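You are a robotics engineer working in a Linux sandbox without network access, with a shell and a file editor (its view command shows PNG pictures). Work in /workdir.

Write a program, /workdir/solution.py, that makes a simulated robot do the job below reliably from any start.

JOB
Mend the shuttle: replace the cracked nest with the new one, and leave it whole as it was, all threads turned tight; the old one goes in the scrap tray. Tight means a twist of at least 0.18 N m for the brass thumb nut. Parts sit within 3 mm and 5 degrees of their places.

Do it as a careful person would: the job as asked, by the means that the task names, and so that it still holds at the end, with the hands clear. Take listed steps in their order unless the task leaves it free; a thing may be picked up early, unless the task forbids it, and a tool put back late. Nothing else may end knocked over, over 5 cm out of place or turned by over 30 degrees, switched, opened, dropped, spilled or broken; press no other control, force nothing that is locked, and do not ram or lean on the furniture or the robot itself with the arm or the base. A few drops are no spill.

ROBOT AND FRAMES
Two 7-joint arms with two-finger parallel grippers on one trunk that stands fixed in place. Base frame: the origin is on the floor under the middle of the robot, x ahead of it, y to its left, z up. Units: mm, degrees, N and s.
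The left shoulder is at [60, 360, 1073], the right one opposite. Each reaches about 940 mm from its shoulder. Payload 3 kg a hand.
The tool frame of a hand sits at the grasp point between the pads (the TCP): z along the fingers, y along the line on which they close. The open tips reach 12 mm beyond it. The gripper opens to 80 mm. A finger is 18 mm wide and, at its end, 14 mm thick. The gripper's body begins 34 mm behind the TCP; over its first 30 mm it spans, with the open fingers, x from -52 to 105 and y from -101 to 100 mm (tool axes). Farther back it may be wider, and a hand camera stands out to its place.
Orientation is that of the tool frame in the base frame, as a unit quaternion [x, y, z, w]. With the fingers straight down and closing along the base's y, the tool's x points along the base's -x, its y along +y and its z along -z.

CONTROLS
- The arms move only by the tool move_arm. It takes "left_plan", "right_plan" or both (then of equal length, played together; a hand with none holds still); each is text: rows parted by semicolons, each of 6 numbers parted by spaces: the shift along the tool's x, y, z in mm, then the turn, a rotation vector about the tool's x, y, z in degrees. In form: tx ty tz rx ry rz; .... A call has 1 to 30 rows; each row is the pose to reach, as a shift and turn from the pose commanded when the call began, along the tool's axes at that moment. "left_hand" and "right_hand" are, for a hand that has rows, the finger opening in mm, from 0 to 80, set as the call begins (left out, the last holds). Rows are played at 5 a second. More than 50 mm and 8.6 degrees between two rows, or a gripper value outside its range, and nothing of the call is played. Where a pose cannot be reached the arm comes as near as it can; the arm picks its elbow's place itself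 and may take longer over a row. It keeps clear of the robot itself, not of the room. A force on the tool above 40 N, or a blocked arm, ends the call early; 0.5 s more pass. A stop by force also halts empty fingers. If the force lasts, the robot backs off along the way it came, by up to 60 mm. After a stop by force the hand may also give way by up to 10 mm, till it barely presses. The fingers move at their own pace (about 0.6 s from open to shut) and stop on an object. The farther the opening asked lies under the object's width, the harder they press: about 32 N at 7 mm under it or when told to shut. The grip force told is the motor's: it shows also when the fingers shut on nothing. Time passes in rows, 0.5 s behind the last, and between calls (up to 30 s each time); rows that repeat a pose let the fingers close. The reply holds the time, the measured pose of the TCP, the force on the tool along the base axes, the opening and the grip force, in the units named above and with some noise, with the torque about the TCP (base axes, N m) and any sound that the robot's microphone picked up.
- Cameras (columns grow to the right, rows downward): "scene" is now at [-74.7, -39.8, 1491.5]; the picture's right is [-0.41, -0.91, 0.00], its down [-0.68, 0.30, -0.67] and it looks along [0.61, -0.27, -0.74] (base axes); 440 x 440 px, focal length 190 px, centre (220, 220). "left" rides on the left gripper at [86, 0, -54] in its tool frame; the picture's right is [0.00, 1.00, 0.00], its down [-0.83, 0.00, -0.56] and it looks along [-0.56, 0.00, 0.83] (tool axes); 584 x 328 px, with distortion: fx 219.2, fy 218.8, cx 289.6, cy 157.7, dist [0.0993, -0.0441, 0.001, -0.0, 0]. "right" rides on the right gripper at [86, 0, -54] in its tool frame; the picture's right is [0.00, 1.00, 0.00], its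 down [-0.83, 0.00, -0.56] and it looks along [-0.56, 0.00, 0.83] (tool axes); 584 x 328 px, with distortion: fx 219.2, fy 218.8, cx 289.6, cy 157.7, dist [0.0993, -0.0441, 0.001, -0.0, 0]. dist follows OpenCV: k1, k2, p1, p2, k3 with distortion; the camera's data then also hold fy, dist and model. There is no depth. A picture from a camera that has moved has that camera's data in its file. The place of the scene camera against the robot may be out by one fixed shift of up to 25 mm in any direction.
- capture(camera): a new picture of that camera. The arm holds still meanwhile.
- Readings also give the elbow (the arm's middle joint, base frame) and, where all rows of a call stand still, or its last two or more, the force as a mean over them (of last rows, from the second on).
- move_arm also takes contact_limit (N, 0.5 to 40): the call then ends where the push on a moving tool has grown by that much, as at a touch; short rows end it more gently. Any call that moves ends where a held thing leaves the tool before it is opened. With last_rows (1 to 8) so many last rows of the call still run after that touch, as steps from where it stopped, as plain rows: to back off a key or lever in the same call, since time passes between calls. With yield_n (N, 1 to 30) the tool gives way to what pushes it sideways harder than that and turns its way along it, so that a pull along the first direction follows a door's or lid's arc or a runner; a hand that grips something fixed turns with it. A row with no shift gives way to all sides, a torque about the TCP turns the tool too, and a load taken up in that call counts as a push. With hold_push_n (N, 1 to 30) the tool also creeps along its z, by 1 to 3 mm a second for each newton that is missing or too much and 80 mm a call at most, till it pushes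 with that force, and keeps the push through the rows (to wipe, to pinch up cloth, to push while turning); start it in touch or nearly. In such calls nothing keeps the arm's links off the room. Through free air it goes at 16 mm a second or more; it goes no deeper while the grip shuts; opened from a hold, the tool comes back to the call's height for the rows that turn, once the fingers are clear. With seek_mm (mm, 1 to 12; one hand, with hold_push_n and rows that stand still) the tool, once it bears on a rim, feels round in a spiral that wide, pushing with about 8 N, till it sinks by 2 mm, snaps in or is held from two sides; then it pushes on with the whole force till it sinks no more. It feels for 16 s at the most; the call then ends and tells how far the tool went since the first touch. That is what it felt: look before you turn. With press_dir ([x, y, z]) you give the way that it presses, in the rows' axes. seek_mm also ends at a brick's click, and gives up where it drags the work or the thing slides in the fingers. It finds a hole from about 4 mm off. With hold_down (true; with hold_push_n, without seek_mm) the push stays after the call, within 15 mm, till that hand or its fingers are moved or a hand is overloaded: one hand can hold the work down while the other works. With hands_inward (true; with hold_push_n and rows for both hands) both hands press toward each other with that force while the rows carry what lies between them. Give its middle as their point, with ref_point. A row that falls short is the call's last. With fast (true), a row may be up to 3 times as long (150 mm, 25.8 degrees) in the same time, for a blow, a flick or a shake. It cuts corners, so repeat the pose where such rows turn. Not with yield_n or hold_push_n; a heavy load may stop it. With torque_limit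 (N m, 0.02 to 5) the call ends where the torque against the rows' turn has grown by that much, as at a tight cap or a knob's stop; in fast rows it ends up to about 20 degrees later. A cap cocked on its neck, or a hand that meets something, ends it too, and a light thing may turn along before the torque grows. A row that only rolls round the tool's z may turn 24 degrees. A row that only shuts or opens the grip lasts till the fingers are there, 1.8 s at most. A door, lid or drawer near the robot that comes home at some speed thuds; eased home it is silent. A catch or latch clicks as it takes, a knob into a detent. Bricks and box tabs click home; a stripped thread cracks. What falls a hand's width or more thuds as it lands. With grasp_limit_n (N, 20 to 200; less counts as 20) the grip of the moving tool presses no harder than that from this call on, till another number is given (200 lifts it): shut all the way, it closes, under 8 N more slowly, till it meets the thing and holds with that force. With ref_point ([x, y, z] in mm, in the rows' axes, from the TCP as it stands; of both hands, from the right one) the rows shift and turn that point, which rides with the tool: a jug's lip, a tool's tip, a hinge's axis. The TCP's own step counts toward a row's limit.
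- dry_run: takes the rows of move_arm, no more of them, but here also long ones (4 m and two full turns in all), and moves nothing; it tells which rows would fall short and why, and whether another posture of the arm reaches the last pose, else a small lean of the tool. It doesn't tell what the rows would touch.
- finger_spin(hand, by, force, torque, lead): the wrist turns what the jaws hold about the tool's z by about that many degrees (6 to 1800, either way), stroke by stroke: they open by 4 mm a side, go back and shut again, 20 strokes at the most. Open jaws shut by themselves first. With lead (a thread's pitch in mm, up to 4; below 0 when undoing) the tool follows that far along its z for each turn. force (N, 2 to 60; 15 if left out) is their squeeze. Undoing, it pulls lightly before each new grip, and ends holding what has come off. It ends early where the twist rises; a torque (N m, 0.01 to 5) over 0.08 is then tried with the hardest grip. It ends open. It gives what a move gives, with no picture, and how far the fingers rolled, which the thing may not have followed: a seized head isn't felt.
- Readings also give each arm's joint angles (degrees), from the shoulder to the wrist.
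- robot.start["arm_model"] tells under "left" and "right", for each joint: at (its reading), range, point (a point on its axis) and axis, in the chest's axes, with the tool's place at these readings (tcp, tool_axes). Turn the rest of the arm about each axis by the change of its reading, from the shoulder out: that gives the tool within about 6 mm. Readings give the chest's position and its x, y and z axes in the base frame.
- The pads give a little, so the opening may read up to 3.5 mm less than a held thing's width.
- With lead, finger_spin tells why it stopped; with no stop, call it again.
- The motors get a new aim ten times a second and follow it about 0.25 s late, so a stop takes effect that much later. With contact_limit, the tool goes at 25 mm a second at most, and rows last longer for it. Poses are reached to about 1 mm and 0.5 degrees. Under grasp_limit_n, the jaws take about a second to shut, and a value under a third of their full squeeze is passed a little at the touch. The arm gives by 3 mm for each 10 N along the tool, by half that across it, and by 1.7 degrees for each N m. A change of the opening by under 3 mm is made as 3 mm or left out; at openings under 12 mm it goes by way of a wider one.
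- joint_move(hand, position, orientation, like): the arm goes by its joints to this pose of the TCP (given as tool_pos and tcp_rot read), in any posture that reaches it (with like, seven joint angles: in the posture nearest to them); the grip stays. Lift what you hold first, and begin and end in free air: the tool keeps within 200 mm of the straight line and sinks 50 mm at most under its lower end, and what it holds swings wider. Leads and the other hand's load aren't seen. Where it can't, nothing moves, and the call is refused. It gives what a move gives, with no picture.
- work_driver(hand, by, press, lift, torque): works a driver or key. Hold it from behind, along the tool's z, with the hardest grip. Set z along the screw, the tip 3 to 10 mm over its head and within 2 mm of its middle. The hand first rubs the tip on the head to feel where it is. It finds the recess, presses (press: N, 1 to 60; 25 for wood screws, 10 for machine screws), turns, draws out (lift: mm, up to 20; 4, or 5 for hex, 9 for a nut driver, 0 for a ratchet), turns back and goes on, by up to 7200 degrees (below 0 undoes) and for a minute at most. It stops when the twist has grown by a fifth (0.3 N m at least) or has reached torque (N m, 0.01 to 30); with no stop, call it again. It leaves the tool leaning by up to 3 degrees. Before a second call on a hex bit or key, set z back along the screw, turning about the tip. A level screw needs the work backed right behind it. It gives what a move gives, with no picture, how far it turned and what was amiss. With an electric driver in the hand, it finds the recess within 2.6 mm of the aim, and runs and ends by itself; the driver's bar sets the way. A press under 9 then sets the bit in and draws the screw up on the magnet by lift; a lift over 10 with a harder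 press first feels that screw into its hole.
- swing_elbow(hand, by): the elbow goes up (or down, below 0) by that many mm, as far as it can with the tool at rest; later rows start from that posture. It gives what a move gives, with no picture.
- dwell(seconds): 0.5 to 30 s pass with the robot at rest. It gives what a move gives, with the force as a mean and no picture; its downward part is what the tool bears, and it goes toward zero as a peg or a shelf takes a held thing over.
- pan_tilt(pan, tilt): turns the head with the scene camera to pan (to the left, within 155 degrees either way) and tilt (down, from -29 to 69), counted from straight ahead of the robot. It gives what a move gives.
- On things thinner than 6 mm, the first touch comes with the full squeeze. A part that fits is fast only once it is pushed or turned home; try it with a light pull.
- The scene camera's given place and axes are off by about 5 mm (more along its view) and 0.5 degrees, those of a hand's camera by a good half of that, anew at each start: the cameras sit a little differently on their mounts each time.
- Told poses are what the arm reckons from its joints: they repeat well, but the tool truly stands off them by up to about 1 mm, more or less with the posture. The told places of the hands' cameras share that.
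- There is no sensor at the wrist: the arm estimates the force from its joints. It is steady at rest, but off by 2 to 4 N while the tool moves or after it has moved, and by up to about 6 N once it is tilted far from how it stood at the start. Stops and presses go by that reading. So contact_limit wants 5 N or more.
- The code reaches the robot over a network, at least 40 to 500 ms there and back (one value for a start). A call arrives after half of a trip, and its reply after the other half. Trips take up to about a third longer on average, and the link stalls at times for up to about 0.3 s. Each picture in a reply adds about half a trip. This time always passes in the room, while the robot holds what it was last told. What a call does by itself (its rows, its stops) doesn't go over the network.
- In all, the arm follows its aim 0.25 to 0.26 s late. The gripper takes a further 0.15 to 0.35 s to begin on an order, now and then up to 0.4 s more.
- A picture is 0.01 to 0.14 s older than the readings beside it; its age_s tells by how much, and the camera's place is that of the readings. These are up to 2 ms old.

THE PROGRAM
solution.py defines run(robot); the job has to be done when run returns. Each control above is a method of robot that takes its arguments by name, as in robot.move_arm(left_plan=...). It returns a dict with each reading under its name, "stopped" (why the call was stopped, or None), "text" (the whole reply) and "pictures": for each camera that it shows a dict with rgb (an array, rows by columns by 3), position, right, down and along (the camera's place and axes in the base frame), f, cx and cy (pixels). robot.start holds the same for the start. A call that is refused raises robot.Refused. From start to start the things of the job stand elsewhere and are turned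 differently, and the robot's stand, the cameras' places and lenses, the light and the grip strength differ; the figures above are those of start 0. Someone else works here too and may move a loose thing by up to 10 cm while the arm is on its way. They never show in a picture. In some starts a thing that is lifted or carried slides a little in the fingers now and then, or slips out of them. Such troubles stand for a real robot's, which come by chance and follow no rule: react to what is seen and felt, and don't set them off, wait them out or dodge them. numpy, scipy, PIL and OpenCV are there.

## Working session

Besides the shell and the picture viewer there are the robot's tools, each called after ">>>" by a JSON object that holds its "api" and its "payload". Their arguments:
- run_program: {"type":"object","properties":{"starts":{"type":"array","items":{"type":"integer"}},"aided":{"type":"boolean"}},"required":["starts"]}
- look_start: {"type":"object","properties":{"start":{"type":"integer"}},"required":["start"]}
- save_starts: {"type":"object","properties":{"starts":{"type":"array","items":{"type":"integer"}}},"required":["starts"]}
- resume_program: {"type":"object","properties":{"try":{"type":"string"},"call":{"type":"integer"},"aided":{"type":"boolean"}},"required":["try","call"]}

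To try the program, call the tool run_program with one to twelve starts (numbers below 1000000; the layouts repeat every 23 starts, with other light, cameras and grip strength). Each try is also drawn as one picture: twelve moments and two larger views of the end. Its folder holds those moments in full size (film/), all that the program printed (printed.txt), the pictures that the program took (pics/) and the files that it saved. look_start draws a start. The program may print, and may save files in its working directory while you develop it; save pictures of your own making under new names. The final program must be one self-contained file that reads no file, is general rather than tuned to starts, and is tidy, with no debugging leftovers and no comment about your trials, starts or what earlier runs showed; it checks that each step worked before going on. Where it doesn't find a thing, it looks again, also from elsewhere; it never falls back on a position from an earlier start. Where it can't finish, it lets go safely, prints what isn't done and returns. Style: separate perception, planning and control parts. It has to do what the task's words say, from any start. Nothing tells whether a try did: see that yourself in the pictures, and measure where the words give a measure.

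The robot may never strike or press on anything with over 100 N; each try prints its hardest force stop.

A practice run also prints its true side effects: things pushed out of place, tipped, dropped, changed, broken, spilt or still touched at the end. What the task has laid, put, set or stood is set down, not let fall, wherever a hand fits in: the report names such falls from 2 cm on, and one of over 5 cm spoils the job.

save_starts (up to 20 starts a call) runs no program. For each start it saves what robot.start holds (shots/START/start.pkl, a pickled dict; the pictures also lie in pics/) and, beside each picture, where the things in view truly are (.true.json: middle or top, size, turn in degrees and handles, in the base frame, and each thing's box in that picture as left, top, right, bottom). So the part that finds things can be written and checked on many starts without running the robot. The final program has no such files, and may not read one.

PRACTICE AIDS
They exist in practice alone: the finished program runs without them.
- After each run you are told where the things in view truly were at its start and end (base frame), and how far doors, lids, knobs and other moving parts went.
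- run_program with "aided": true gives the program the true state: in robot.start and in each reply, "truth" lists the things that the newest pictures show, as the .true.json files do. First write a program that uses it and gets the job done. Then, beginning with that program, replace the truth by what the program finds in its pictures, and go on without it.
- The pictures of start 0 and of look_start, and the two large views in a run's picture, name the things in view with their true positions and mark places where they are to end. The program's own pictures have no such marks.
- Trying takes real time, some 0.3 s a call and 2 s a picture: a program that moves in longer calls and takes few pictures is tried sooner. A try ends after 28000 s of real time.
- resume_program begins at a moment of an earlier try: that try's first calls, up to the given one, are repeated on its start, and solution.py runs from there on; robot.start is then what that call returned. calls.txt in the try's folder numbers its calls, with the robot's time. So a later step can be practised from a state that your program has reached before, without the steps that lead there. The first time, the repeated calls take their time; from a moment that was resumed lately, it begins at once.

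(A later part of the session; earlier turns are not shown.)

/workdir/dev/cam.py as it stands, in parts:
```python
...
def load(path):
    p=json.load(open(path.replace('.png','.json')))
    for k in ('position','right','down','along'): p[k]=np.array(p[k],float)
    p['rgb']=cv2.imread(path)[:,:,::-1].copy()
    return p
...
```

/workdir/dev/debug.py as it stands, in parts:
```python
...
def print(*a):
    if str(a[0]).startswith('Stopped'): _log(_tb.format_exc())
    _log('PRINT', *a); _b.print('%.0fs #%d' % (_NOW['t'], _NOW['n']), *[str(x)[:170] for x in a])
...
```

```bash
cd /workdir; cat dev/src/80_job*
```

```text
# =============================================================================
# Control: looking, picking up and setting down
# =============================================================================

HOVER = 55.0

# Tool poses from the arm's shoulder that overlook the bench, and where the idle hand waits.
LOOKOUTS = [tool_pose((580, 190, -70)), tool_pose((580, -10, -70)), tool_pose((680, 90, -120), lean=10),
            tool_pose((520, 330, -40), 25), tool_pose((460, 40, 0), lean=10)]
WAITING = tool_pose((420, -60, -23))

# Places, counted from the shuttle, that are looked at in turn for a missing part.
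SEARCH_ROUND = [(-60, 0), (-60, -160), (-40, 200), (100, -90), (100, 120)]


class Worker:
    """The right arm, with what it knows of the scene. Each skill checks its outcome and raises Trouble."""

    def __init__(self, robot):
        self.arm, self.chain = Arm(robot, 'right'), Chain(robot.start, 'right')
        self.scene = Scene()
        self.planner = Planner(self.chain, self.scene)

    # ----- moving

    def checked(self, stopped, touch_expected=False):
        """Pass on why a call stopped, unless the held part is gone or the arm met something unforeseen."""
        name = self.scene.held
        if name and (self.arm.width < 8 or 'left the tool' in (stopped or '')):
            self.scene.lose(name, self.arm.pose[:3, 3])
            raise Trouble(f'the {name} slipped out of the fingers')
        if stopped and not touch_expected:
            raise Trouble(stopped)
        return stopped

    def move(self, poses, opening=None, **limits):
        self.checked(self.arm.play(poses, opening, **limits))

    def feel(self, poses, force):
        """Move till something bears with this force; gives whether it did."""
        return bool(self.checked(self.arm.play(poses, contact_limit=force), touch_expected=True))

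    def travel(self, goal, opening=None, then=()):
        """Go to a pose by a clear route, in a posture that also suits the poses that follow."""
        self.loosen()
        corners = self.planner.route(self.arm.aim, goal, max(self.arm.width, opening or 0))
        if corners is None:
            raise Trouble('there is no clear way for the hand')
        path = []
        for a, b in itertools.pairwise(corners):
            if not np.allclose(a, b):
                path += [a] + glide(a, b, 22 if self.scene.held else 45)
        if distance(self.arm.aim, corners[0]) > 2:
            self.move(glide(self.arm.aim, corners[0], 22))
        self.follow(path[1:] + [goal], opening, then)

    def follow(self, path, opening, then):
        """Go along a path, and swing the elbow wherever the rest of it calls for that."""
        arm, room = self.arm, self.scene.room
        while path:
            posture = self.chain.posture_for(arm.read('joint angles'), arm.aim, [*path, *then], room)
            if posture is not None:
                self.checked(arm.change_posture(posture))
            part = self.chain.clear_part(arm.read('joint angles'), path, room)
            if not part:
                raise Trouble('the arm would come too close to the wall')
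            self.move(part, opening)
            path = path[len(part):]

    def line_up(self, tool, opening=None):
        """Bring the tool exactly to a pose close by."""
        for _ in range(4):
            self.move(glide(self.arm.aim, tool), opening)
            if alike(self.arm.pose, tool, 0.4, 0.5):
                return

    def rise(self, height):
        start = self.arm.pose
        self.move(glide(start, above(start, height)), contact_limit=15)

    def loosen(self):
        """Open the fingers a little if they press on something that is not to be carried."""
        if not self.scene.held and self.arm.read('grasp_force') > 5:
            self.checked(self.arm.set_fingers(min(self.arm.width + PLAY, OPEN)))

    def shut(self, width, tool=None):
        """Close the fingers, at a pose close by if one is given, on something of this width."""
        self.move([self.arm.aim if tool is None else tool] * 2, 0)
        for _ in range(3):
            if self.arm.read('grasp_force') < 12 or self.arm.width > width + 2:
                self.checked(self.arm.set_fingers(0))
        if not min(width, NUT_WIDTH) - 4 < self.arm.width < width + 2:
            raise Trouble(f'the fingers shut to {self.arm.width:.0f} mm, not on something of {width:.0f} mm')

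    # ----- looking

    def glance(self):
        view = self.arm.view(self.scene.camera)
        self.scene.observe(view)
        return view

    def look(self):
        """Take a picture; no part may go missing in it."""
        missing = set(self.scene.missing)
        view = self.glance()
        for name in self.scene.missing.keys() - missing:
            raise Trouble(f'the {name} is not where it was')
        return view

    def revisit(self, tool, seen_from, near, opening=None, then=()):
        """Go to a pose and look, unless the hand has looked from near it before; gives whether it has."""
        seen = any(alike(tool, earlier, *near) for earlier in seen_from)
        if not (seen and alike(tool, self.arm.aim, *near)):
            self.travel(tool, opening, then)
        if not seen:
            self.look()
            seen_from.append(tool)
        return seen

    def survey(self):
        """Find the shuttle from above the bench, then measure it and map the room from closer by."""
        scene, views, seated = self.scene, [], False
        for lookout in LOOKOUTS:
            self.move(glide(self.arm.aim, shift(*self.chain.shoulder) @ lookout), OPEN)
            views.append(self.arm.view(scene.camera))
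            if len(views) >= 2 and not seated:
                seated = seat_camera(views[-2:], scene.camera)
            if len(views) >= 3 and (shuttle := find_shuttle(views[-3:], AS_FOUND.values())) is not None:
                break
        else:
            raise Trouble('the shuttle cannot be found')
        for offset, yaw in (((0, 0, 130), 0), ((-20, 10, 150), 60)):
            self.move(glide(self.arm.aim, tool_pose(shuttle[:3, 3] + offset, yaw)))
            views.append(self.arm.view(scene.camera))
        scene.set_up(views, shuttle)
        while scene.missing:
            views.append(self.hunt(next(iter(scene.missing))))
        scene.map_room(views)

    def hunt(self, name):
        """Look for a missing part, first where it was last seen and then all over the mat; gives the last view."""
        scene, examined = self.scene, []
        places = [(scene.missing[name], 150, 2)] + [(scene.shuttle.at + (x, y, 0), 200, 3) for x, y in SEARCH_ROUND]
        for place, height, sides in places:
            for tool in itertools.islice(self.planner.viewpoints(place, height), sides):
                self.travel(tool, None if scene.held else OPEN)
                view = self.glance()
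                if name not in scene.missing:
                    return view
                search = scene.search(name, [view])
                hint, grade = best_of([search.anywhere(), search.anywhere(free=True)])
                if grade > POSSIBLE and sum(np.linalg.norm(hint.at - other) < 30 for other in examined) < 2:
                    examined.append(hint.at)
                    if self.examine(name, hint.at):
                        return view
        raise Trouble(f'the {name} cannot be found')

    def examine(self, name, place):
        """Look closely from several sides at what may be a missing part; gives whether it is."""
        views = []
        for tool in itertools.islice(self.planner.viewpoints(place, 100 if name in NUTS else 130), 3):
            self.travel(tool)
            views.append(self.glance())
            if name not in self.scene.missing:
                return True
        return bool(views) and self.scene.identify(name, views, place)

    # ----- picking up

    def ways_to_bench(self, name):
        planner, near = self.planner, self.arm.aim
        return [planner.on_bench(name, near), planner.on_bench(name, near, upright=False), planner.anyhow(name, near)]

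    def fetch(self, name, goals):
        """Get a part into the hand so that it can reach a goal, if need be by setting it down elsewhere first."""
        for _ in range(5):
            if not self.scene.held:
                self.pick_up(name, goals)
            if self.planner.release(name, self.scene.hold, self.arm.width, goals) is not None:
                return
            self.set_aside()
        raise Trouble(f'the {name} cannot be taken the right way')

    def pick_up(self, name, goals=None):
        choices, seen_from = ([goals] if goals else []) + self.ways_to_bench(name), []
        for _ in range(5):
            grasp = next(filter(None, (self.planner.grasp(name, choice, self.arm.yaw) for choice in choices)), None)
            if grasp is None:
                self.push_free(name)
            elif self.revisit(above(grasp.tool, HOVER), seen_from, (15, 20), grasp.opening, [grasp.tool]):
                break
        else:
            raise Trouble(f'the {name} does not stay in its place')

        self.move(glide(self.arm.aim, above(grasp.tool, HOVER)), grasp.opening)
        try:
            self.close_on(name, grasp)
        except Trouble:
            self.planner.failed.append(grasp.tool)
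            raise
        self.rise(HOVER)
        self.look()

    def close_on(self, name, grasp):
        """Go down round a part and shut the fingers on it."""
        scene, expected = self.scene, self.scene.parts[name]
        if self.feel(glide(above(grasp.tool, HOVER), grasp.tool), 8):
            raise Trouble(f'the hand met something on its way down to the {name}')
        self.look()
        if distance(scene.parts[name].pose, expected.pose) > 4:
            raise Trouble(f'the {name} has moved')
        self.shut(grasp.width)
        closing = grasp.tool[:3, 1]
        if self.arm.width < Thing(expected.shape, squared(grasp.tool @ grasp.hold, closing)).extent(closing) - 5:
            scene.lose(name, expected.at)
            raise Trouble(f'the {name} turned over as the fingers shut')
        scene.take(name, grasp.hold)

    def push_free(self, name):
        """Push a part that the fingers cannot get round to where there is more room, and find it there."""
        push = self.planner.push(name)
        if push is None:
            self.scene.lose(name, self.scene.parts[name].at)
            raise Trouble(f'there seems to be no room to grasp the {name}')
        start, end = push
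        self.travel(above(start, HOVER), 0, push)
        self.look()
        self.move(glide(self.arm.aim, start), contact_limit=8)
        self.scene.lose(name, (self.scene.parts[name].pose + end - start)[:3, 3])
        self.feel(glide(start, end), 15)
        self.move(glide(self.arm.aim, start, 4)[:1])
        self.rise(HOVER)
        self.hunt(name)

    # ----- setting down

    def carry_over(self, goals, height, then=lambda tool: [tool]):
        """Bring the held part over a goal and see how it sits in the fingers; gives the tool pose for letting go."""
        name, first_hold, seen_from = self.scene.held, self.scene.hold, []
        for _ in range(5):
            tool = self.planner.release(name, self.scene.hold, self.arm.width, goals)
            if tool is None:
                self.planner.poor_holds[name].append(first_hold)
                raise Trouble(f'the {name} cannot be set down as it is held')
            if self.revisit(above(tool, height), seen_from, (4, 4), then=then(tool)):
                return tool
        raise Trouble(f'the {name} does not stay still in the fingers')

    def touch_down(self, tool):
        """Lower the held part to about this pose till it bears; gives how far above the pose that was."""
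        gentle = [above(tool, z) for z in np.arange(6, -17, -1.5) if tool[2, 3] + z < self.arm.aim[2, 3]]
        if not self.feel(glide(self.arm.aim, gentle[0]) + gentle[1:], 6):
            raise Trouble(f'nothing bears the {self.scene.held}')
        return self.arm.pose[2, 3] - tool[2, 3]

    def let_go(self, tool, mounted=False):
        self.scene.put(tool @ self.scene.hold, mounted)
        self.loosen()
        self.rise(HOVER)

    def set_down(self, goals, container=None):
        tool = self.carry_over(goals, 48)
        self.move(glide(self.arm.aim, above(tool, 48)))
        if self.touch_down(tool) > 10:
            if container:
                self.scene.lose(container, tool[:3, 3])
            raise Trouble(f'something is under the {self.scene.held}')
        self.let_go(tool)
        self.look()

    def set_aside(self):
        """Set the held part down on the mat, upright if the hold allows it."""
        name = self.scene.held
        for goals in self.ways_to_bench(name):
            if self.planner.release(name, self.scene.hold, self.arm.width, goals) is not None:
                return self.set_down(goals)
        return self.lay_down()

    def lay_down(self):
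        """Lower the held part straight down onto whatever is there, and let it go."""
        start, name = self.arm.aim, self.scene.held
        depth = start[2, 3] - self.scene.room.bench
        self.feel([above(start, -z) for z in np.arange(2, depth, 2)], 6)
        self.let_go(self.arm.pose)
        self.scene.lose(name, start[:3, 3])

    def back_off(self):
        """After trouble: let go of whatever is fast, and rise clear of the things on the bench."""
        scene, start = self.scene, self.arm.pose
        height = scene.room.bench + 80 - start[2, 3]
        if scene.held and height > 0 and self.feel([above(start, z) for z in np.arange(2, height + 2, 2)], 12):
            name = scene.held
            scene.put(self.arm.pose @ scene.hold, mounted=name in NUTS)
            if name not in NUTS or apart(scene.parts[name].pose, scene.seat(name)) > 5:
                scene.lose(name, start[:3, 3])
        self.loosen()
        if not scene.held and height > 0:
            self.rise(height)


# =============================================================================
# Control: the job
# =============================================================================

TIGHT = 0.18    # N m
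TRIES = 8


class Mending(Worker):
    """Takes the steps that the state of the scene calls for, so that one that fails is simply taken again."""

    def __init__(self, robot):
        super().__init__(robot)
        self.tight = set()
        self.inspected = False

    # ----- nuts

    def reach_nut(self, name, yaw, sweep):
        """Bring the open fingers round a nut on its stud; gives the place for the TCP."""
        def place():
            return self.scene.parts[name].at + [0, 0, RISE + 0.3]

        if np.linalg.norm(self.arm.aim[:3, 3] - place()) > 8:
            self.travel(tool_pose(place() + [0, 0, 40], yaw), NUT_WIDTH + PLAY + 5,
                        glide(tool_pose(place(), yaw), tool_pose(place(), yaw + sweep)))
            self.gauge(name, self.look())
            self.line_up(tool_pose(place() + [0, 0, 40], yaw))
            self.move([tool_pose(place(), yaw)], contact_limit=8)
        return place()

    def gauge(self, name, view):
        """How far a part on the studs is above its seat, as a view shows it."""
        height = self.scene.gauge(name, view)
        if height is None:
            self.scene.lose(name, self.scene.seat(name)[:3, 3])
            raise Trouble(f'the {name} is not on the shuttle')
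        return height

    def turn_nut(self, name, place, start, end, **manner):
        """Grip a nut anew at one yaw and turn it to another; `place` follows it. Gives whether it held back."""
        if abs(self.arm.yaw - start) > 2 or self.arm.read('grasp_force') > 5:
            self.checked(self.arm.roll(self.arm.yaw - start, opening=NUT_WIDTH + PLAY))
        self.shut(NUT_WIDTH, tool_pose(place, start))
        self.centre(place)
        stopped = self.checked(self.arm.roll(start - end, lead=PITCH, **manner), 'torque_limit' in manner)
        self.centre(place)
        place[2] = self.scene.screw(name, start - self.arm.yaw) + RISE + 0.3
        return bool(stopped)

    def centre(self, place):
        """The jaws pull the hand onto the nut's axis along the line on which they close."""
        closing = self.arm.pose[:2, 1]
        place[:2] += closing * ((self.arm.pose[:2, 3] - place[:2]) @ closing)

    @staticmethod
    def strokes(sweep):
        """More strokes of this many degrees than the whole thread needs."""
        return int((THREAD + 3) / PITCH * 360 / sweep)

    def comes_free(self):
        """Pull lightly at the held nut."""
        start = self.arm.pose
        fast = self.feel([above(start, z) for z in range(1, 9)], 6)
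        if fast:
            self.move([start])
        return not fast

    def unscrew(self, name):
        scene = self.scene
        low, high = self.planner.stroke(name)
        place = self.reach_nut(name, low, high - low)
        for _ in range(self.strokes(high - low)):
            self.turn_nut(name, place, low, high)
            nut = scene.parts[name].pose
            if nut[2, 3] - scene.seat(name)[2, 3] > THREAD - 1.5:
                scene.take(name, shift(z=RISE) @ turn('y', 180))
                if self.comes_free():
                    self.rise(10)
                    self.look()
                    return self.set_aside()
                scene.put(nut, mounted=True)
        raise Trouble(f'the {name} does not come off')

    def park(self, name):
        if not self.scene.held:
            self.pick_up(name)
        self.set_aside()

    def start_thread(self, name):
        scene, goals = self.scene, self.planner.on_thread(name)
        low, high = self.planner.stroke(name)

        def stroke(tool):
            return [spun(tool, -angle, (tool @ scene.hold)[:3, 3]) for angle in range(8, high - low + 1, 8)]

        self.fetch(name, goals)
        for attempt in range(3):
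            tool = self.carry_over(goals, 12, stroke)
            self.line_up(above(tool, 10))
            self.touch_down(tool)
            if attempt:
                self.seek()
            self.move(stroke(self.arm.aim), hold_push_n=5)
            if not self.comes_free():
                scene.put(above(scene.seat(name), THREAD), mounted=True)
                scene.screw(name, high - low)
                return
        raise Trouble(f'the {name} does not take the thread')

    def seek(self):
        """Feel round for the studs' holes."""
        self.checked(self.arm.play([self.arm.aim] * 2, hold_push_n=8, seek_mm=4), touch_expected=True)

    def tighten(self, name):
        scene = self.scene
        low, high = self.planner.stroke(name)
        place = self.reach_nut(name, high, low - high)
        for _ in range(self.strokes(high - low)):
            held_back = self.turn_nut(name, place, high, low, torque_limit=0.3)
            down = scene.parts[name].at[2] - scene.seat(name)[2, 3] < 0.1
            if (held_back or down) and self.nip_up(name, place, low, high):
                break
        else:
            raise Trouble(f'the {name} does not get tight')
        self.loosen()
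        self.rise(45)
        if self.gauge(name, self.glance()) > 2:
            raise Trouble(f'the {name} is tight but not down on the nest')
        self.tight.add(name)

    def nip_up(self, name, place, low, high):
        """Turn a nut on till the pads slide on it, then try it slowly; gives whether it twice bore the twist asked."""
        start = min(high, (low + high) / 2 + 48)
        for _ in range(2):
            self.turn_nut(name, place, start, max(low, start - 96), torque_limit=3 * TIGHT)
            if not self.turn_nut(name, place, start, start - 12, pace=1.5, torque_limit=1.15 * TIGHT):
                return False
        return True

    # ----- nests

    def scrap(self, name):
        self.fetch(name, self.planner.in_tray)
        self.set_down(self.planner.in_tray, container='tray')
        if not self.scene.in_tray(name):
            raise Trouble(f'the {name} is not in the tray')

    def fit(self, name):
        self.fetch(name, self.planner.on_studs)
        for height in (26, 8):
            tool = self.carry_over(self.planner.on_studs, STUD_TOP - PLATE_TOP + height)
        self.line_up(above(tool, STUD_TOP - PLATE_TOP + 6))
        if self.touch_down(tool) > 2.5:
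            self.seek()
            if self.touch_down(above(self.arm.aim, tool[2, 3] - self.arm.aim[2, 3])) > 2.5:
                raise Trouble(f'the {name} does not go down over the studs')
        self.let_go(tool, mounted=True)
        if self.gauge(name, self.glance()) > 2:
            self.scene.lose(name, tool[:3, 3])
            raise Trouble(f'the {name} is not down on the plate')

    # ----- the whole

    def inspect(self, _):
        """A last look at the tray and at the shuttle."""
        for place, height in ((self.scene.parts['tray'].at, 150), (self.scene.seat('new nest')[:3, 3], 120)):
            for tool in itertools.islice(self.planner.viewpoints(place, height), 1):
                self.travel(tool, OPEN)
            view = self.look()
        for name in ('new nest', *NUTS):
            if self.gauge(name, view) > 2:
                self.tight.discard(name)
        self.inspected = True

    def due_steps(self):
        """The steps that can be taken now, each with the part that it is about, the most pressing first."""
        scene = self.scene
        nuts = sorted((nut for nut in NUTS if nut not in scene.missing), key=lambda nut: nut != scene.held)
        yield from ((self.hunt, name) for name in scene.missing)
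        if 'new nest' not in scene.mounted:
            for nut in nuts:
                if nut in scene.mounted:
                    yield self.unscrew, nut
                elif nut == scene.held or scene.in_the_way(nut):
                    yield self.park, nut
            if scene.mounted & set(NUTS):
                return
        if not scene.in_tray('old nest') and not {'old nest', 'tray'} & set(scene.missing):
            yield self.scrap, 'old nest'
        if 'new nest' in scene.mounted:
            yield from ((self.tighten if nut in scene.mounted else self.start_thread, nut)
                        for nut in sorted(nuts, key=lambda nut: nut not in scene.mounted) if nut not in self.tight)
        elif 'old nest' not in scene.mounted and 'new nest' not in scene.missing:
            yield self.fit, 'new nest'
        if not self.inspected and not self.undone():
            yield self.inspect, None

    def work(self):
        """Take the due steps; one that keeps failing waits till another one has worked."""
        self.survey()
        failures = collections.Counter()
        for _ in range(100):
            steps = [due for due in self.due_steps() if failures[due] < TRIES]
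            if not steps:
                return
            (step, name), reply = steps[0], self.arm.reply
            try:
                regrip = failures[step, name] in range(2, TRIES, 2)
                if self.scene.held and step != self.hunt and (self.scene.held != name or regrip):
                    self.set_aside()
                step(name)
                if step != self.hunt:
                    failures.clear()
            except Trouble as trouble:
                print(f'Trouble: {trouble}')
                idle = self.arm.reply is reply and not self.scene.held
                failures[step, name] += TRIES // 2 if idle or step == self.hunt else 1
                with contextlib.suppress(Trouble):
                    self.back_off()

    def withdraw(self):
        """Set down what is still held, and take the hand away."""
        if self.scene.room:
            for put_away in (self.set_aside, self.set_aside, self.lay_down):
                with contextlib.suppress(Trouble):
                    self.back_off()
                    if self.scene.held:
                        put_away()
            self.travel(shift(*self.chain.shoulder) @ LOOKOUTS[0], OPEN)

    def undone(self):
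        done = {'the old nest is not in the scrap tray': self.scene.in_tray('old nest'),
                'the new nest is not on the shuttle': 'new nest' in self.scene.mounted,
                **{f'the {nut} is not tight on the new nest': nut in self.tight for nut in NUTS}}
        return [text for text, is_done in done.items() if not is_done]


def clear_left_arm(robot):
    arm = Arm(robot, 'left')
    arm.play(glide(arm.aim, shift(*Chain(robot.start, 'left').shoulder) @ WAITING))


def run(robot):
    job = Mending(robot)
    for stage in (functools.partial(clear_left_arm, robot), job.work, job.withdraw):
        try:
            stage()
        except Exception as trouble:    # whatever went wrong, the hand still has to let go and withdraw
            print(f'Stopped: {trouble}')
    undone = job.undone()
    print('Not done: ' + '; '.join(undone) if undone else 'The shuttle is mended.')
```

```bash
cd /workdir; python - <<'E'
from PIL import Image, ImageDraw
import json
ids=['138','140','143','147','150','156','159','162','166','169','171','177','179','182','190','192','195','199','205','208']
ids=ids[4:]
W,H=438,246
im=Image.new('RGB',(W*4,H*4))
for k,i in enumerate(ids):
    p=Image.open(f'runs/054_start306/pics/{i}_right.png').resize((W,H))
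    j=json.load(open(f'runs/054_start306/pics/{i}_right.json'))
    d=ImageDraw.Draw(p); d.text((4,4),f"{i} {[round(x) for x in j['position']]}",fill=(255,0,0))
    im.paste(p,((k%4)*W,(k//4)*H))
im.save('tmp/s306.png')
print(j.keys())
E
cat dev/src/70_arm.py
```

```text
dict_keys(['position', 'right', 'down', 'along', 'f', 'cx', 'cy', 'fy', 'dist', 'model', 'age_s'])


# =============================================================================
# Control: one arm
# =============================================================================

class Arm:
    """Moves an arm through poses in the base frame; `aim` is the pose that it was last told to hold."""

    ROWS = 20

    def __init__(self, robot, side):
        self.robot, self.side, self.reply = robot, side, robot.start
        self.aim = self.pose
        self.camera_offsets = []

    def read(self, name):
        return np.array(self.reply[f'{self.side}_{name}'], float)

    @property
    def pose(self):
        return frame(self.read('tool_pos'), Rotation.from_quat(self.read('tcp_rot')).as_matrix().T)

    @property
    def yaw(self):
        return tool_angles(self.aim)[0]

    @property
    def width(self):
        return float(self.read('width'))

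    def _call(self, control, **arguments):
        try:
            self.reply = getattr(self.robot, control)(**arguments)
        except self.robot.Refused as refusal:
            raise Trouble(f'{control} was refused: {refusal}') from refusal
        return self.reply['stopped']

    def _send(self, rows, opening, limits):
        """Play rows in one call, and work out where that leaves the aim; gives why the call stopped, if it did."""
        arguments = {f'{self.side}_plan': '; '.join(' '.join(f'{value:.3f}' for value in row) for row in rows)}
        if opening is not None:
            arguments[f'{self.side}_hand'] = float(opening)
        told = self.aim @ nudge(rows[-1])
        stopped = self._call('move_arm', **arguments, **limits)
        miss = self._row(told, self.pose)
        if stopped or 'hold_push_n' in limits:
            self.aim = self.pose
            return stopped
        strayed = np.linalg.norm(miss[:3]) > 5 or np.linalg.norm(miss[3:]) > 4
        self.aim = self.pose if strayed or 'out of reach' in self.reply['text'] else told @ nudge(0.4 * miss)
        if strayed:
            raise Trouble('the arm fell short of its aim')
        return None

    @staticmethod
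    def _row(start, pose):
        step = inverse(start) @ pose
        return np.r_[step[:3, 3], Rotation.from_matrix(step[:3, :3]).as_rotvec(degrees=True)]

    def play(self, poses, opening=None, **limits):
        """Move through the poses; gives why the arm stopped early, or None."""
        for first in range(0, len(poses), self.ROWS):
            stopped = self._send([self._row(self.aim, pose) for pose in poses[first:first + self.ROWS]],
                                 None if first else opening, limits)
            if stopped:
                return stopped
        return None

    def roll(self, degrees, pace=24.0, lead=0.0, opening=None, **limits):
        """Roll about the tool's z, clockwise seen from behind, going forward by the lead for each turn."""
        count = max(1, int(np.ceil(abs(degrees) / pace)))
        angles = np.linspace(0, degrees, count + 1)[opening is None:]
        return self._send([np.array([0, 0, lead * angle / 360, 0, 0, angle]) for angle in angles], opening, limits)

    def set_fingers(self, opening):
        return self._send([np.zeros(6)], opening, {})

    def change_posture(self, joints):
        stopped = self._call('joint_move', hand=self.side, position=self.aim[:3, 3].tolist(), like=joints.tolist(),
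                             orientation=Rotation.from_matrix(self.aim[:3, :3]).as_quat().tolist())
        if stopped:
            self.aim = self.pose
        return stopped

    def view(self, camera):
        picture = self.robot.capture(camera=self.side)['pictures'][self.side]
        tool = frame(picture['position'], [picture[axis] for axis in ('right', 'down', 'along')]) @ inverse(CAMERA_SEAT)
        self.camera_offsets.append(self.pose[:3, 3] - tool[:3, 3])
        return View(picture, shift(*np.mean(self.camera_offsets, axis=0)) @ tool, self.width, camera)
```

View /workdir/tmp/s306.png

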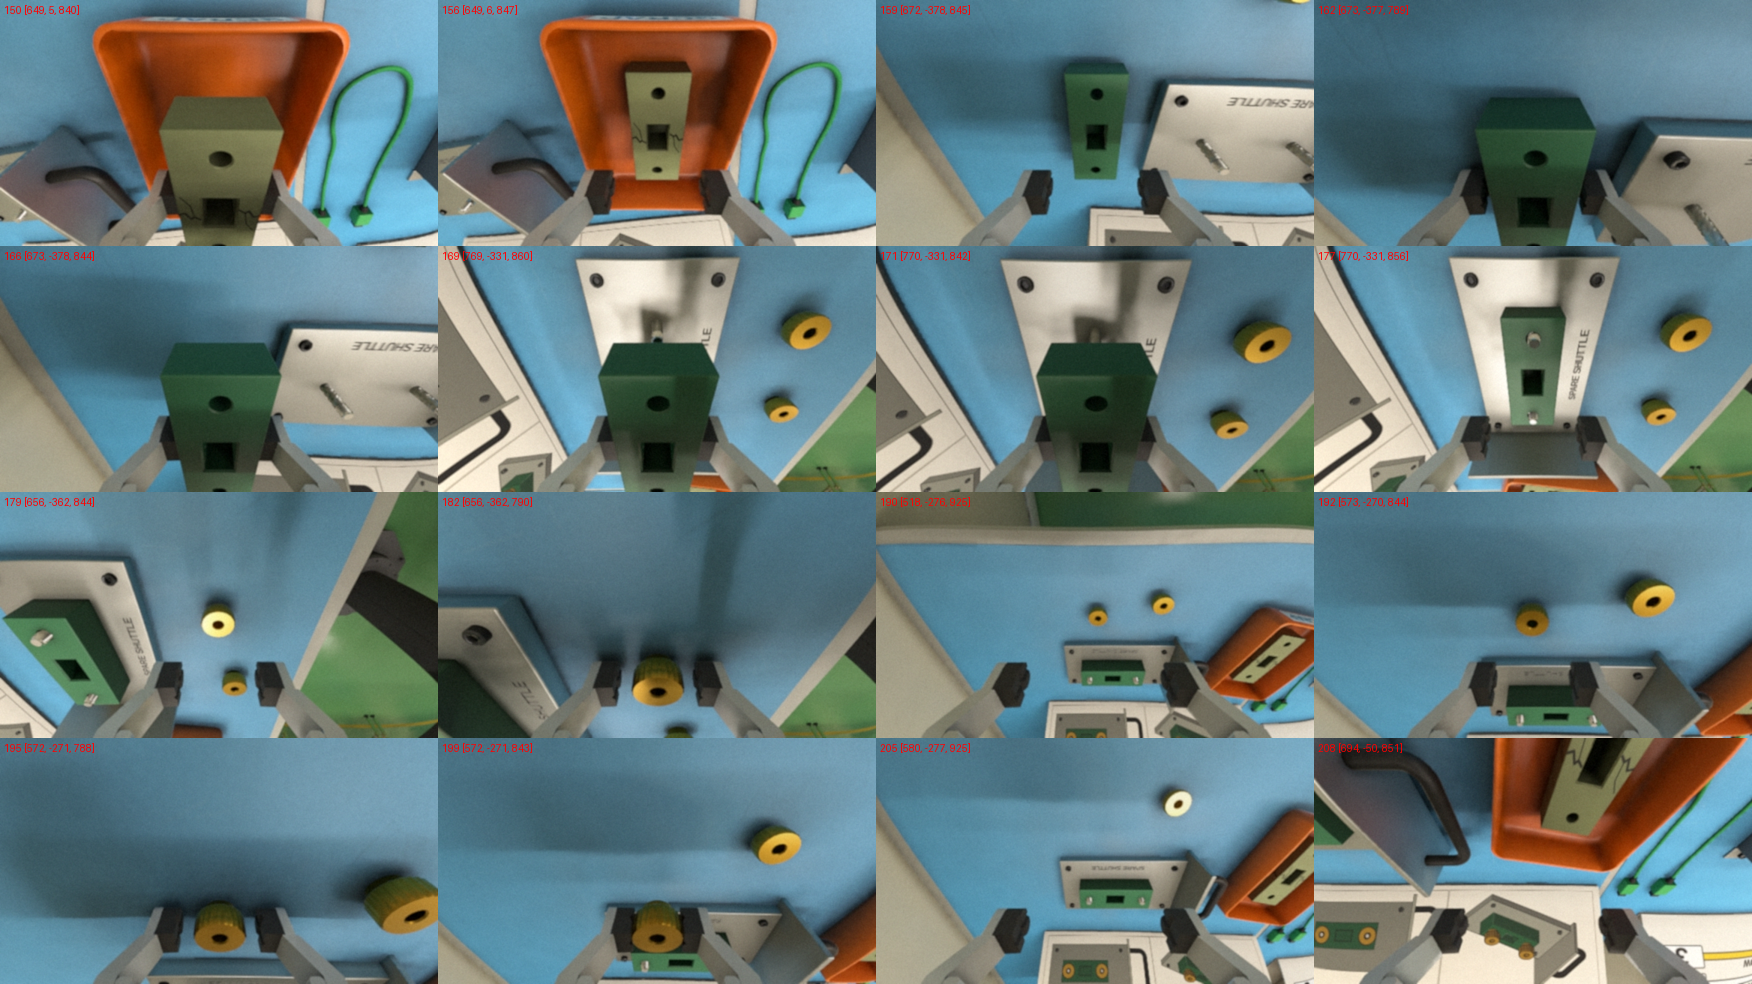

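```bash
cd /workdir; cat dev/src/60_plan.py
```

```text
# =============================================================================
# Planning: the arm's postures
# =============================================================================

class Chain:
    """The joints of an arm. The third one swings the elbow, and names the posture."""

    ELBOW, WRIST = 3, 4

    def __init__(self, start, side):
        model, chest = start['arm_model'][side], frame(start['chest position'], start['chest axes'])
        self.readings, self.ranges = np.array(model['at'], float), np.array(model['range'], float)
        self.points = carry(chest, model['point'])
        self.axes = np.array([chest[:3, :3] @ axis / np.linalg.norm(axis) for axis in model['axis']])
        self.tool = chest @ frame(model['tcp'], model['tool_axes'])
        self.shoulder = self.points[1]

    def forward(self, joints):
        """The tool's pose, and a point and the axis of each joint."""
        pose, points, axes = np.eye(4), [], []
        for point, axis, angle in zip(self.points, self.axes, joints - self.readings):
            points.append(carry(pose, point))
            axes.append(pose[:3, :3] @ axis)
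            pose = pose @ nudge([*point, *axis * angle]) @ shift(*-point)
        return pose @ self.tool, np.array(points), np.array(axes)

    def solve(self, joints, goal, swing=None):
        """The joints that reach a pose with the least change, or with the given swing; None if out of reach."""
        joints = np.array(joints, float)
        if swing is not None:
            joints[2] = swing
        for _ in range(20):
            tool, points, axes = self.forward(joints)
            miss = np.r_[(goal - tool)[:3, 3] / 300, cv2.Rodrigues(goal[:3, :3] @ tool[:3, :3].T)[0][:, 0]]
            if np.linalg.norm(miss) < 1e-4:
                return joints
            slopes = np.vstack([np.cross(axes, tool[:3, 3] - points).T / 300, axes.T])
            slopes[:, 2] *= swing is None
            step = slopes.T @ np.linalg.solve(slopes @ slopes.T + 1e-4 * np.eye(6), miss)
            joints += np.degrees(step) * min(1.0, 0.4 / np.abs(step).max())
        return None

    def usual(self, goal):
        """Joints with the elbow up from which to solve for a pose."""
        bearing = heading(goal[:3, 3] - self.shoulder)
        return np.array([bearing, 45, 0, 90, 0, 45, bearing - tool_angles(goal)[0]])

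    def elbow_room(self, joints, room):
        """By how many mm the elbow and the wrist keep their distance from the room."""
        return (room.gap(self.forward(joints)[1][[self.ELBOW, self.WRIST]]) - (150, 85)).min()

    def spare(self, joints, room):
        """By about how many mm a posture keeps its distance from the room and from the joints' ends."""
        if joints is None:
            return -np.inf
        lows, highs = self.ranges.T
        ends = np.r_[joints - lows - 6, highs - 6 - joints, joints[3] - 41, 60 - abs(joints[2])]
        return min(self.elbow_room(joints, room), 5 * ends.min())

    def reaches(self, goal, room, give=0.0):
        swing = 0.17 * tool_angles(goal)[0] - 20
        joints = self.solve(self.usual(goal), goal, swing)
        return joints is not None and any(self.spare(self.solve(joints, goal, swing + more), room) > -give
                                          for more in (0, -15, 15, -30))

    def stretches_to(self, goal):
        """Whether the arm gets to a pose at all before its elbow is straight."""
        joints = self.solve(self.usual(goal), goal, 0.0)
        return joints is not None and joints[3] > 36

    def posture_for(self, joints, start, path, room):
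        """A better posture in which to begin a path; None if the present one will do."""
        def least_spare(posture):
            least = 0.0
            for pose in path:
                posture = None if posture is None else self.solve(posture, pose)
                least = min(least, self.spare(posture, room))
            return least

        best, best_spare = None, least_spare(joints) + 3
        for change in (-12, 12, -24, 24, -36, 36):
            if best_spare >= 0:
                break
            other = self.solve(joints, start, joints[2] + change)
            if self.spare(other, room) >= min(0.0, self.spare(joints, room)) and least_spare(other) > best_spare:
                best, best_spare = other, least_spare(other)
        return best

    def clear_part(self, joints, path, room):
        """As much of a path as can be gone from a posture before the arm comes too close to the room."""
        least = min(-12.0, self.elbow_room(joints, room) - 1)
        for count, pose in enumerate(path):
            reached = self.solve(joints, pose)
            joints = joints if reached is None else reached
            if self.elbow_room(joints, room) < least:
                return path[:count]
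        return path


# =============================================================================
# Planning: grasps, places and routes
# =============================================================================

Grip = collections.namedtuple('Grip', 'pose closing width rises')
Grasp = collections.namedtuple('Grasp', 'tool hold opening width margin')

PLAY = 12.0             # how much wider than a part the fingers open to let it go
RISE = 3.0              # how far above a part's middle the TCP holds it
STROKE = (-100, 120)    # the widest turn of the hand on a nut


class Planner:
    """Chooses tool poses that the arm reaches and at which the hand is clear.

    Goals are functions that list, for a part's shape and its pose in the hand,
    the tool poses at which it could be let go, the best first.
    """

    MARGINS = (12.0, 5.0)
    FINGER_MARGIN = 2.2

    def __init__(self, chain, scene):
        self.chain, self.scene = chain, scene
        self.failed = []                                    # tool poses at which a grasp did not work
        self.poor_holds = collections.defaultdict(list)     # by part, holds that fell short of a goal after all

    @property
    def give(self):
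        """Limits give a little once a part is in the hand, since it never sits there quite as planned."""
        return 2.0 if self.scene.held else 0.0

    @staticmethod
    @functools.lru_cache
    def finger_points(opening):
        return np.vstack([carry(finger.pose, FINGER.surface) for finger in fingers_at(opening)])

    def gap(self, points, without=None):
        """The least distance of the points from the bench and the things on it."""
        bench = self.scene.room.bench
        low = points[points[:, 2] < bench + 125]
        return min(points[:, 2].min() - bench,
                   *(thing.gap(low).min(initial=np.inf) for thing in self.scene.things(without)))

    def clear(self, tool, opening, margin, without=None):
        for body, least in ((PALM.corners, margin), (self.finger_points(opening), self.FINGER_MARGIN),
                            (PALM.surface, margin)):
            points = carry(tool, body)
            if self.scene.room.gap(points).min() + self.give < margin or self.gap(points, without) + self.give < least:
                return False
        return True

    def handy(self, tool):
        yaw, lean, roll = tool_angles(tool)
        return max(-126 - yaw, yaw - 216, -50 - lean, lean - 55, abs(roll) - 30) <= 1.5 * self.give

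    def fits(self, tool, opening, margin, without=None):
        return (self.handy(tool) and self.clear(tool, opening, margin, without)
                and self.chain.reaches(tool, self.scene.room, 4 * self.give))

    # ----- grasps

    @staticmethod
    def grips(thing):
        """The ways to close on a part, for each of the poses in which it looks alike."""
        if thing.shape is NUT:
            axis = thing.pose[:3, 2]
            across = np.cross(axis, [1, 0, 0] if abs(axis[2]) > 0.95 else [0, 0, 1])
            across /= np.linalg.norm(across)
            first = frame(thing.at, [np.cross(across, axis), across, axis])
            poses = [first @ turn('z', spin) for spin in range(0, 360, 15)]
            return [Grip(pose, pose[:3, 1], NUT_WIDTH, (RISE, 4.5, 6, 9, 11.5)) for pose in poses]
        poses, rises = [thing.pose, thing.pose @ turn('z', 180)], (RISE, 6, 9, 12, 15, 19, 23)
        grips = ([Grip(pose, pose[:3, 1], NEST_WIDTH, rises) for pose in poses]
                 + [Grip(thing.pose, side * thing.pose[:3, 2], 2 * NEST_DROP, rises) for side in (1, -1)])
        if np.abs(thing.pose[2, 1:3]).min() > 0.15:    # it leans, and may be taken by two edges
            level = turn('z', heading(thing.pose[:, 0]))[:3, 1]
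            grips += [Grip(thing.pose, side * level, thing.extent(level), (RISE, 5.5, 8)) for side in (1, -1)]
        return grips

    def grasps(self, thing, yaw_now):
        """All grasps of a part, the plainest first. A twisted one turns a lying nest as the fingers shut."""
        long = thing.shape is NEST
        twists = (0, 14, -14, 28, -28, 42, -42) if long and abs(thing.pose[2, 0]) < 0.6 else [0]
        choices = []
        offsets = (0, -12, 12, -24, 24, -36, 36, -45, 45) if long else [0]
        places = [(grip, carry(grip.pose, [offset, 0, 0]) + [0, 0, rise], abs(offset) / 8 + rise / 2)
                  for grip in self.grips(thing) if abs(grip.closing[2]) < 0.45
                  for rise in grip.rises for offset in offsets]
        for ((pose, closing, width, _), at, cost), lean, twist, cramped in itertools.product(
                [place for place in places if not long or thing.gap(place[1]) < 3.5],
                (0, 10, -10, 20, -20, -30, 30, 40, -40, 48, -48), twists, (False, True)):
            yaw = wrist_yaw(heading(closing) - 90 + twist)
            cost += (abs(lean) / 8 + abs(twist) / 3 + 3 * cramped + 20 * abs(closing[2])
                     + abs(yaw - yaw_now) / 150 + max(0, abs(yaw - 10) - 100) / 15)
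            choices.append((cost, pose, closing, width, at, lean, twist, cramped))
        for _, pose, closing, width, at, lean, twist, cramped in sorted(choices, key=lambda choice: choice[0]):
            square = tool_pose(at, heading(closing) - 90, 0, -np.degrees(np.arcsin(closing[2]))) @ turn('y', lean)
            across = width / np.cos(np.radians(twist)) + 18 * np.tan(np.radians(abs(twist)))
            yield Grasp(spun(square, twist, at), inverse(square) @ pose,
                        min(round(across + (10 if cramped else 17)), OPEN), width, self.MARGINS[cramped])

    def grasp(self, name, goals, yaw_now):
        """The plainest grasp of a part from which it can be brought to a goal; None if there is none."""
        last_resort = None
        for grasp in self.grasps(self.scene.parts[name], yaw_now):
            if (any(alike(grasp.tool, tool) for tool in self.failed)
                    or not any(map(self.handy, goals(KINDS[name].shape, grasp.hold)))
                    or not self.fits(grasp.tool, grasp.opening, grasp.margin)):
                continue
            if self.can_shut(name, grasp) and self.release(name, grasp.hold, grasp.width, goals) is not None:
                if not any(alike(grasp.hold, hold) for hold in self.poor_holds[name]):
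                    return grasp
                last_resort = last_resort or grasp
        return last_resort

    def can_shut(self, name, grasp):
        """Whether the fingers would catch nothing but the part, and a twisted nest would have room to turn."""
        thing, turned = self.scene.parts[name], grasp.tool @ grasp.hold
        if any(self.gap(carry(grasp.tool, self.finger_points(opening)), name) < 0
               for opening in range(round(grasp.width), round(grasp.opening), 4)):
            return False
        body = carry(turned, thing.shape.surface)
        return (thing.shape is NUT or abs(turned[:3, 0] @ thing.pose[:3, 0]) > 0.99
                or self.scene.room.gap(body + [0, 0, 30]).min() >= 0 and self.gap(body, name) >= -2)

    def release(self, name, hold, width, goals):
        """The best tool pose at which to let go a part that is held so; None if there is none.

        The hand feels its way down to it, so the fingertips may touch a little before the part does.
        """
        return next((tool for margin in self.MARGINS for tool in goals(KINDS[name].shape, hold)
                     if self.fits(above(tool, 4), round(width + PLAY), margin, name)), None)

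    def lanes(self, name):
        """Directions and lengths by which a part could be pushed to have more room round it, the best first."""
        thing, lanes = self.scene.parts[name], []
        body, foot = carry(thing.pose, thing.shape.surface), np.r_[thing.at[:2], self.scene.room.bench]

        def roominess(point):
            """For the fingers low down and for the palm higher up, less what is too far out for the arm."""
            too_far = max(0.0, np.linalg.norm((point - self.chain.shoulder)[:2]) - 800)
            return np.minimum(self.spare_round(name, point + [[0, 0, 0], [0, 0, 32]]), (25, 70)).sum() - 2 * too_far

        for angle in heading(thing.pose[:, 0]) + np.arange(0, 360, 15 if name in NUTS else 90):
            way = turn('z', angle)[:3, 0]
            for length in range(10, 131, 10):
                if self.gap(body + way * length, name) < -3 or self.scene.room.gap(body + way * length).min() < 0:
                    break
                gain = roominess(foot + way * length) - roominess(foot)
                if gain > 15:
                    lanes.append((length / 5 - gain, angle, length))
        return [lane[1:] for lane in sorted(lanes)]

    def push(self, name):
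        """The first and the last pose of a push with shut fingers along a lane; None if there is none."""
        thing = self.scene.parts[name]
        body = carry(thing.pose, thing.shape.surface)

        @functools.cache
        def starts(angle, margin):
            ahead = body @ turn('z', angle)[:3, 0]
            rear = body[ahead < ahead.min() + 4].mean(0)
            yaws = sorted((wrist_yaw(angle + quarter) for quarter in (0, 90, 180, 270)), key=abs)
            heights = np.arange(thing.highest() + 9, rear[2], -4)[::-1]
            behind = [rear + carry(turn('z', angle), [-back, aside, 0])
                      for aside in ((0,) if name in NUTS else (0, -4, 4)) for back in (14, 19, 24)]
            tools = (tool_pose([x, y, z], yaw, lean)
                     for lean, z, (x, y, _), yaw in itertools.product((0, -20, 20, -35, 35), heights, behind, yaws))
            return [tool for tool in tools if self.fits(tool, 0, margin)]

        for margin, (angle, length) in itertools.product((self.MARGINS[-1], self.FINGER_MARGIN), self.lanes(name)):
            for start in starts(angle, margin):
                end = shift(*turn('z', angle)[:3, 0] * (length + 5)) @ start
                if (self.fits(end, 0, margin, name)
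                        and all(self.clear(tool, 0, margin, name) for tool in glide(start, end, 8))):
                    return start, end
        return None

    # ----- goals

    @staticmethod
    def askew(shape, hold):
        """Whether a nest is held by two edges and not by two faces."""
        return shape is NEST and np.abs(hold[1, :3]).max() < 0.99

    def spare_round(self, name, points):
        """How much bare mat would be left round a part at each of these points."""
        gaps = [thing.gap(points + [0, 0, 6]) for thing in self.scene.things(name)]
        radius = np.linalg.norm(KINDS[name].shape.corners[:, :2], axis=1).max()
        return np.min([self.scene.room.bare_radius(points), *gaps], axis=0) - radius

    def spots(self, name, near):
        """A few bare places on the mat for a part, each with room for the hand."""
        room = self.scene.room
        points = room.grid[::3, ::3, 0].reshape(-1, 3)
        spare = self.spare_round(name, points)
        shortfalls = [50 - spare, 140 - room.wall_gap(points), 140 - room.gap(points + [0, 0, 60]),
                      np.linalg.norm((points - self.chain.shoulder)[:, :2], axis=1) - 720]
        cost = np.linalg.norm(points - near, axis=1) + 6 * np.maximum(0, shortfalls).sum(0)
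        chosen = []
        for point in points[np.argsort(cost)][spare[np.argsort(cost)] > 8]:
            if len(chosen) < 5 and all(np.linalg.norm(point - other) > 40 for other in chosen):
                chosen.append(point)
        return chosen

    def on_bench(self, name, near, upright=True):
        """Goals on the bare mat: upright, or else tipped with the top toward the robot, to be righted from there."""
        slack = (0, 6, -6, 12, -12, 20, -20) if name in NUTS else (0, 4, -4, 8, -8)
        tips = slack if upright else [side * 90 + more for more in slack for side in (1, -1)]
        spots, yaw_now = self.spots(name, near[:3, 3]), tool_angles(near)[0]

        def awkwardness(tool, hold):
            return abs(tool_angles(tool)[0] - yaw_now) if upright else (tool @ hold)[0, 2]

        def goals(shape, hold):
            for tip in () if self.askew(shape, hold) else tips:
                tool = above(turn('y', tip) @ inverse(hold), -Thing(shape, turn('y', tip)).lowest())
                tool = turn('z', -tool_angles(tool)[0]) @ tool
                if self.handy(tool) and carry(tool, PALM.corners)[:, 2].min() > 0:
                    tools = sorted((turn('z', yaw) @ tool for yaw in [yaw_now, *range(-90, 181, 30)]),
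                                   key=lambda turned: awkwardness(turned, hold))
                    yield from (shift(*spot) @ turned for spot in spots if self.spare_round(name, spot[None])[0] > 5
                                for turned in tools[:None if upright else 5])
        return goals

    def anyhow(self, name, near):
        """Goals on the bare mat for a part however it is held; it tips onto a side when it is let go."""
        spots, yaw_now = self.spots(name, near[:3, 3]), tool_angles(near)[0]

        def goals(shape, hold):
            for lean, spot, yaw in itertools.product((0, 20, -20, 40), spots, (yaw_now, 0, 60, -60)):
                tool = tool_pose(spot, yaw, lean)
                yield above(tool, spot[2] - Thing(shape, tool @ hold).lowest())
        return goals

    def in_tray(self, shape, hold):
        """Goals for a nest flat on the tray's floor."""
        tray = self.scene.parts['tray'].pose @ shift(z=TRAY_FLOOR)
        for rest in OLD_KIND.rests[:4]:
            if (rest @ inverse(hold))[2, 2] < -0.6 and not self.askew(shape, hold):
                tools = [tray @ shift(x) @ turn('z', end + skew) @ rest @ inverse(hold)
                         for x, skew in ((0, 0), (-13, 0), (13, 0), (0, 15), (0, -15)) for end in (0, 180)]
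                yield from sorted(tools, key=lambda tool: abs(tool_angles(tool)[0] - 10) > 95)

    def on_studs(self, shape, hold):
        """Goals for a nest on the shuttle; it has to be held squarely and near its middle to be pushed home."""
        if abs(hold[0, 3]) < 16 + self.give and hold[2, 2] < 0.01 * self.give - 0.92 and abs(hold[1, 0]) < 0.025:
            tools = [self.scene.seat('new nest') @ turn('z', end) @ inverse(hold) for end in (0, 180)]
            yield from sorted(tools, key=lambda tool: abs(tool_angles(tool)[0] - 10))

    def on_thread(self, name):
        """Goals for a nut, held straight, at the beginning of its stud's thread and of a stroke."""
        yaw = self.stroke(name)[1]

        def goals(shape, hold):
            if abs(hold[0, 3]) < 3.5 and -1 < hold[2, 3] < 8 and hold[2, 2] < -0.99:
                place = self.scene.seat(name)[:3, 3] + [0, 0, THREAD]
                yield shift(*place) @ turn('z', yaw - tool_angles(inverse(hold))[0]) @ inverse(hold)
        return goals

    def stroke(self, name):
        """The widest range of yaw in which the hand can turn a nut."""
        place = self.scene.seat(name)[:3, 3] + [0, 0, RISE + 1]
        runs = itertools.groupby(range(STROKE[0], STROKE[1] + 1, 10), lambda yaw: self.clear(
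            tool_pose(place, yaw), NUT_WIDTH + PLAY, self.MARGINS[-1], name))
        yaws = max((list(run) for clear, run in runs if clear), key=len, default=[0])
        if yaws[-1] - yaws[0] < 40:
            raise Trouble(f'there is no room to turn the {name}')
        return yaws[0], yaws[-1]

    def viewpoints(self, place, height):
        """Tool poses at a height over the bench from which the camera looks at a place, each from another side."""
        for yaws in ((0, 15, -15), (55, 40, 70), (-55, -40, -70), (105, 120, 90), (-100, -90), (165, 150, 180)):
            for lean, yaw in itertools.product((0, -15, 15, 30), yaws):
                tool = tool_pose((0, 0, self.scene.room.bench + height), yaw, lean)
                eye = tool @ CAMERA_SEAT
                aim = eye[:3, 3] + eye[:3, 2] * (place[2] - eye[2, 3]) / eye[2, 2]
                tool = shift(*place - aim) @ tool
                if self.fits(tool, OPEN, self.MARGINS[0]):
                    yield tool
                    break

    # ----- routes

    def route(self, start, goal, opening):
        """The corners of a clear way between two tool poses: up, across and down; None if there is none."""
        scene, room = self.scene, self.scene.room
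        body = [PALM.surface, self.finger_points(round(opening))]
        if scene.held:
            body.append(carry(scene.hold, KINDS[scene.held].shape.surface))
        body = np.vstack(body)

        def raised(tool, level):
            return above(tool, max(0.0, room.bench + level - carry(tool, body)[:, 2].min()))

        def drawn_in(tool, from_wall, reach):
            """The tool at least so far from the wall, and at most so far out from the shoulder."""
            tool = shift(*room.wall[:3] * max(0.0, from_wall - room.wall_gap(tool[:3, 3]))) @ tool
            out = (tool[:3, 3] - self.chain.shoulder)[:2]
            return shift(*out * min(0.0, reach / np.linalg.norm(out) - 1)) @ tool

        def straightened(tool):
            """A tool that leaned all through a wide turn would wind up the wrist."""
            yaw, *tilts = tool_angles(tool)
            wide = abs(tool_angles(start)[0] - tool_angles(goal)[0]) > 60
            return tool_pose(tool[:3, 3], yaw) if wide and np.abs(tilts).max() > 17 else tool

        def clear(tool):
            points = carry(tool, body)
            return room.gap(points).min() >= room_margin and self.gap(points) >= leeway

        def ways(level, limits):
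            """Turning on the way, or only at its end, or only at its beginning."""
            first, last = raised(start, level), raised(goal, level)
            a, b = (raised(straightened(drawn_in(tool, *limits)), level) for tool in (first, last))
            across = shift(*(b - a)[:3, 3])
            for middle in ([], [raised(across @ a, level)], [raised(inverse(across) @ b, level)]):
                yield [first, a, *middle, b, last]

        leeway = 22 if scene.held and scene.held not in NUTS else 5    # a nest may tip in the fingers
        room_margin = min(11.0, *(room.wall_gap(carry(tool, body)).min() for tool in (start, goal))) - 1
        choices = [(level + detour, level, limits) for level in range(72 if scene.missing else 48, 260, 12)
                   for detour, limits in ((0, (0, np.inf)), (30, (150, np.inf)), (120, (150, 600)), (200, (300, 600)))]
        for _, level, limits in sorted(choices):
            for corners in ways(level, limits):
                legs = [leg for leg in itertools.pairwise(corners) if not np.allclose(*leg)]
                if (all(clear(tool) for leg in legs for tool in glide(*leg, 10, 5))
                        and all(self.chain.stretches_to(tool) for leg in legs for tool in glide(*leg, 45, 12))):
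                    return corners + [goal]
        return None
```

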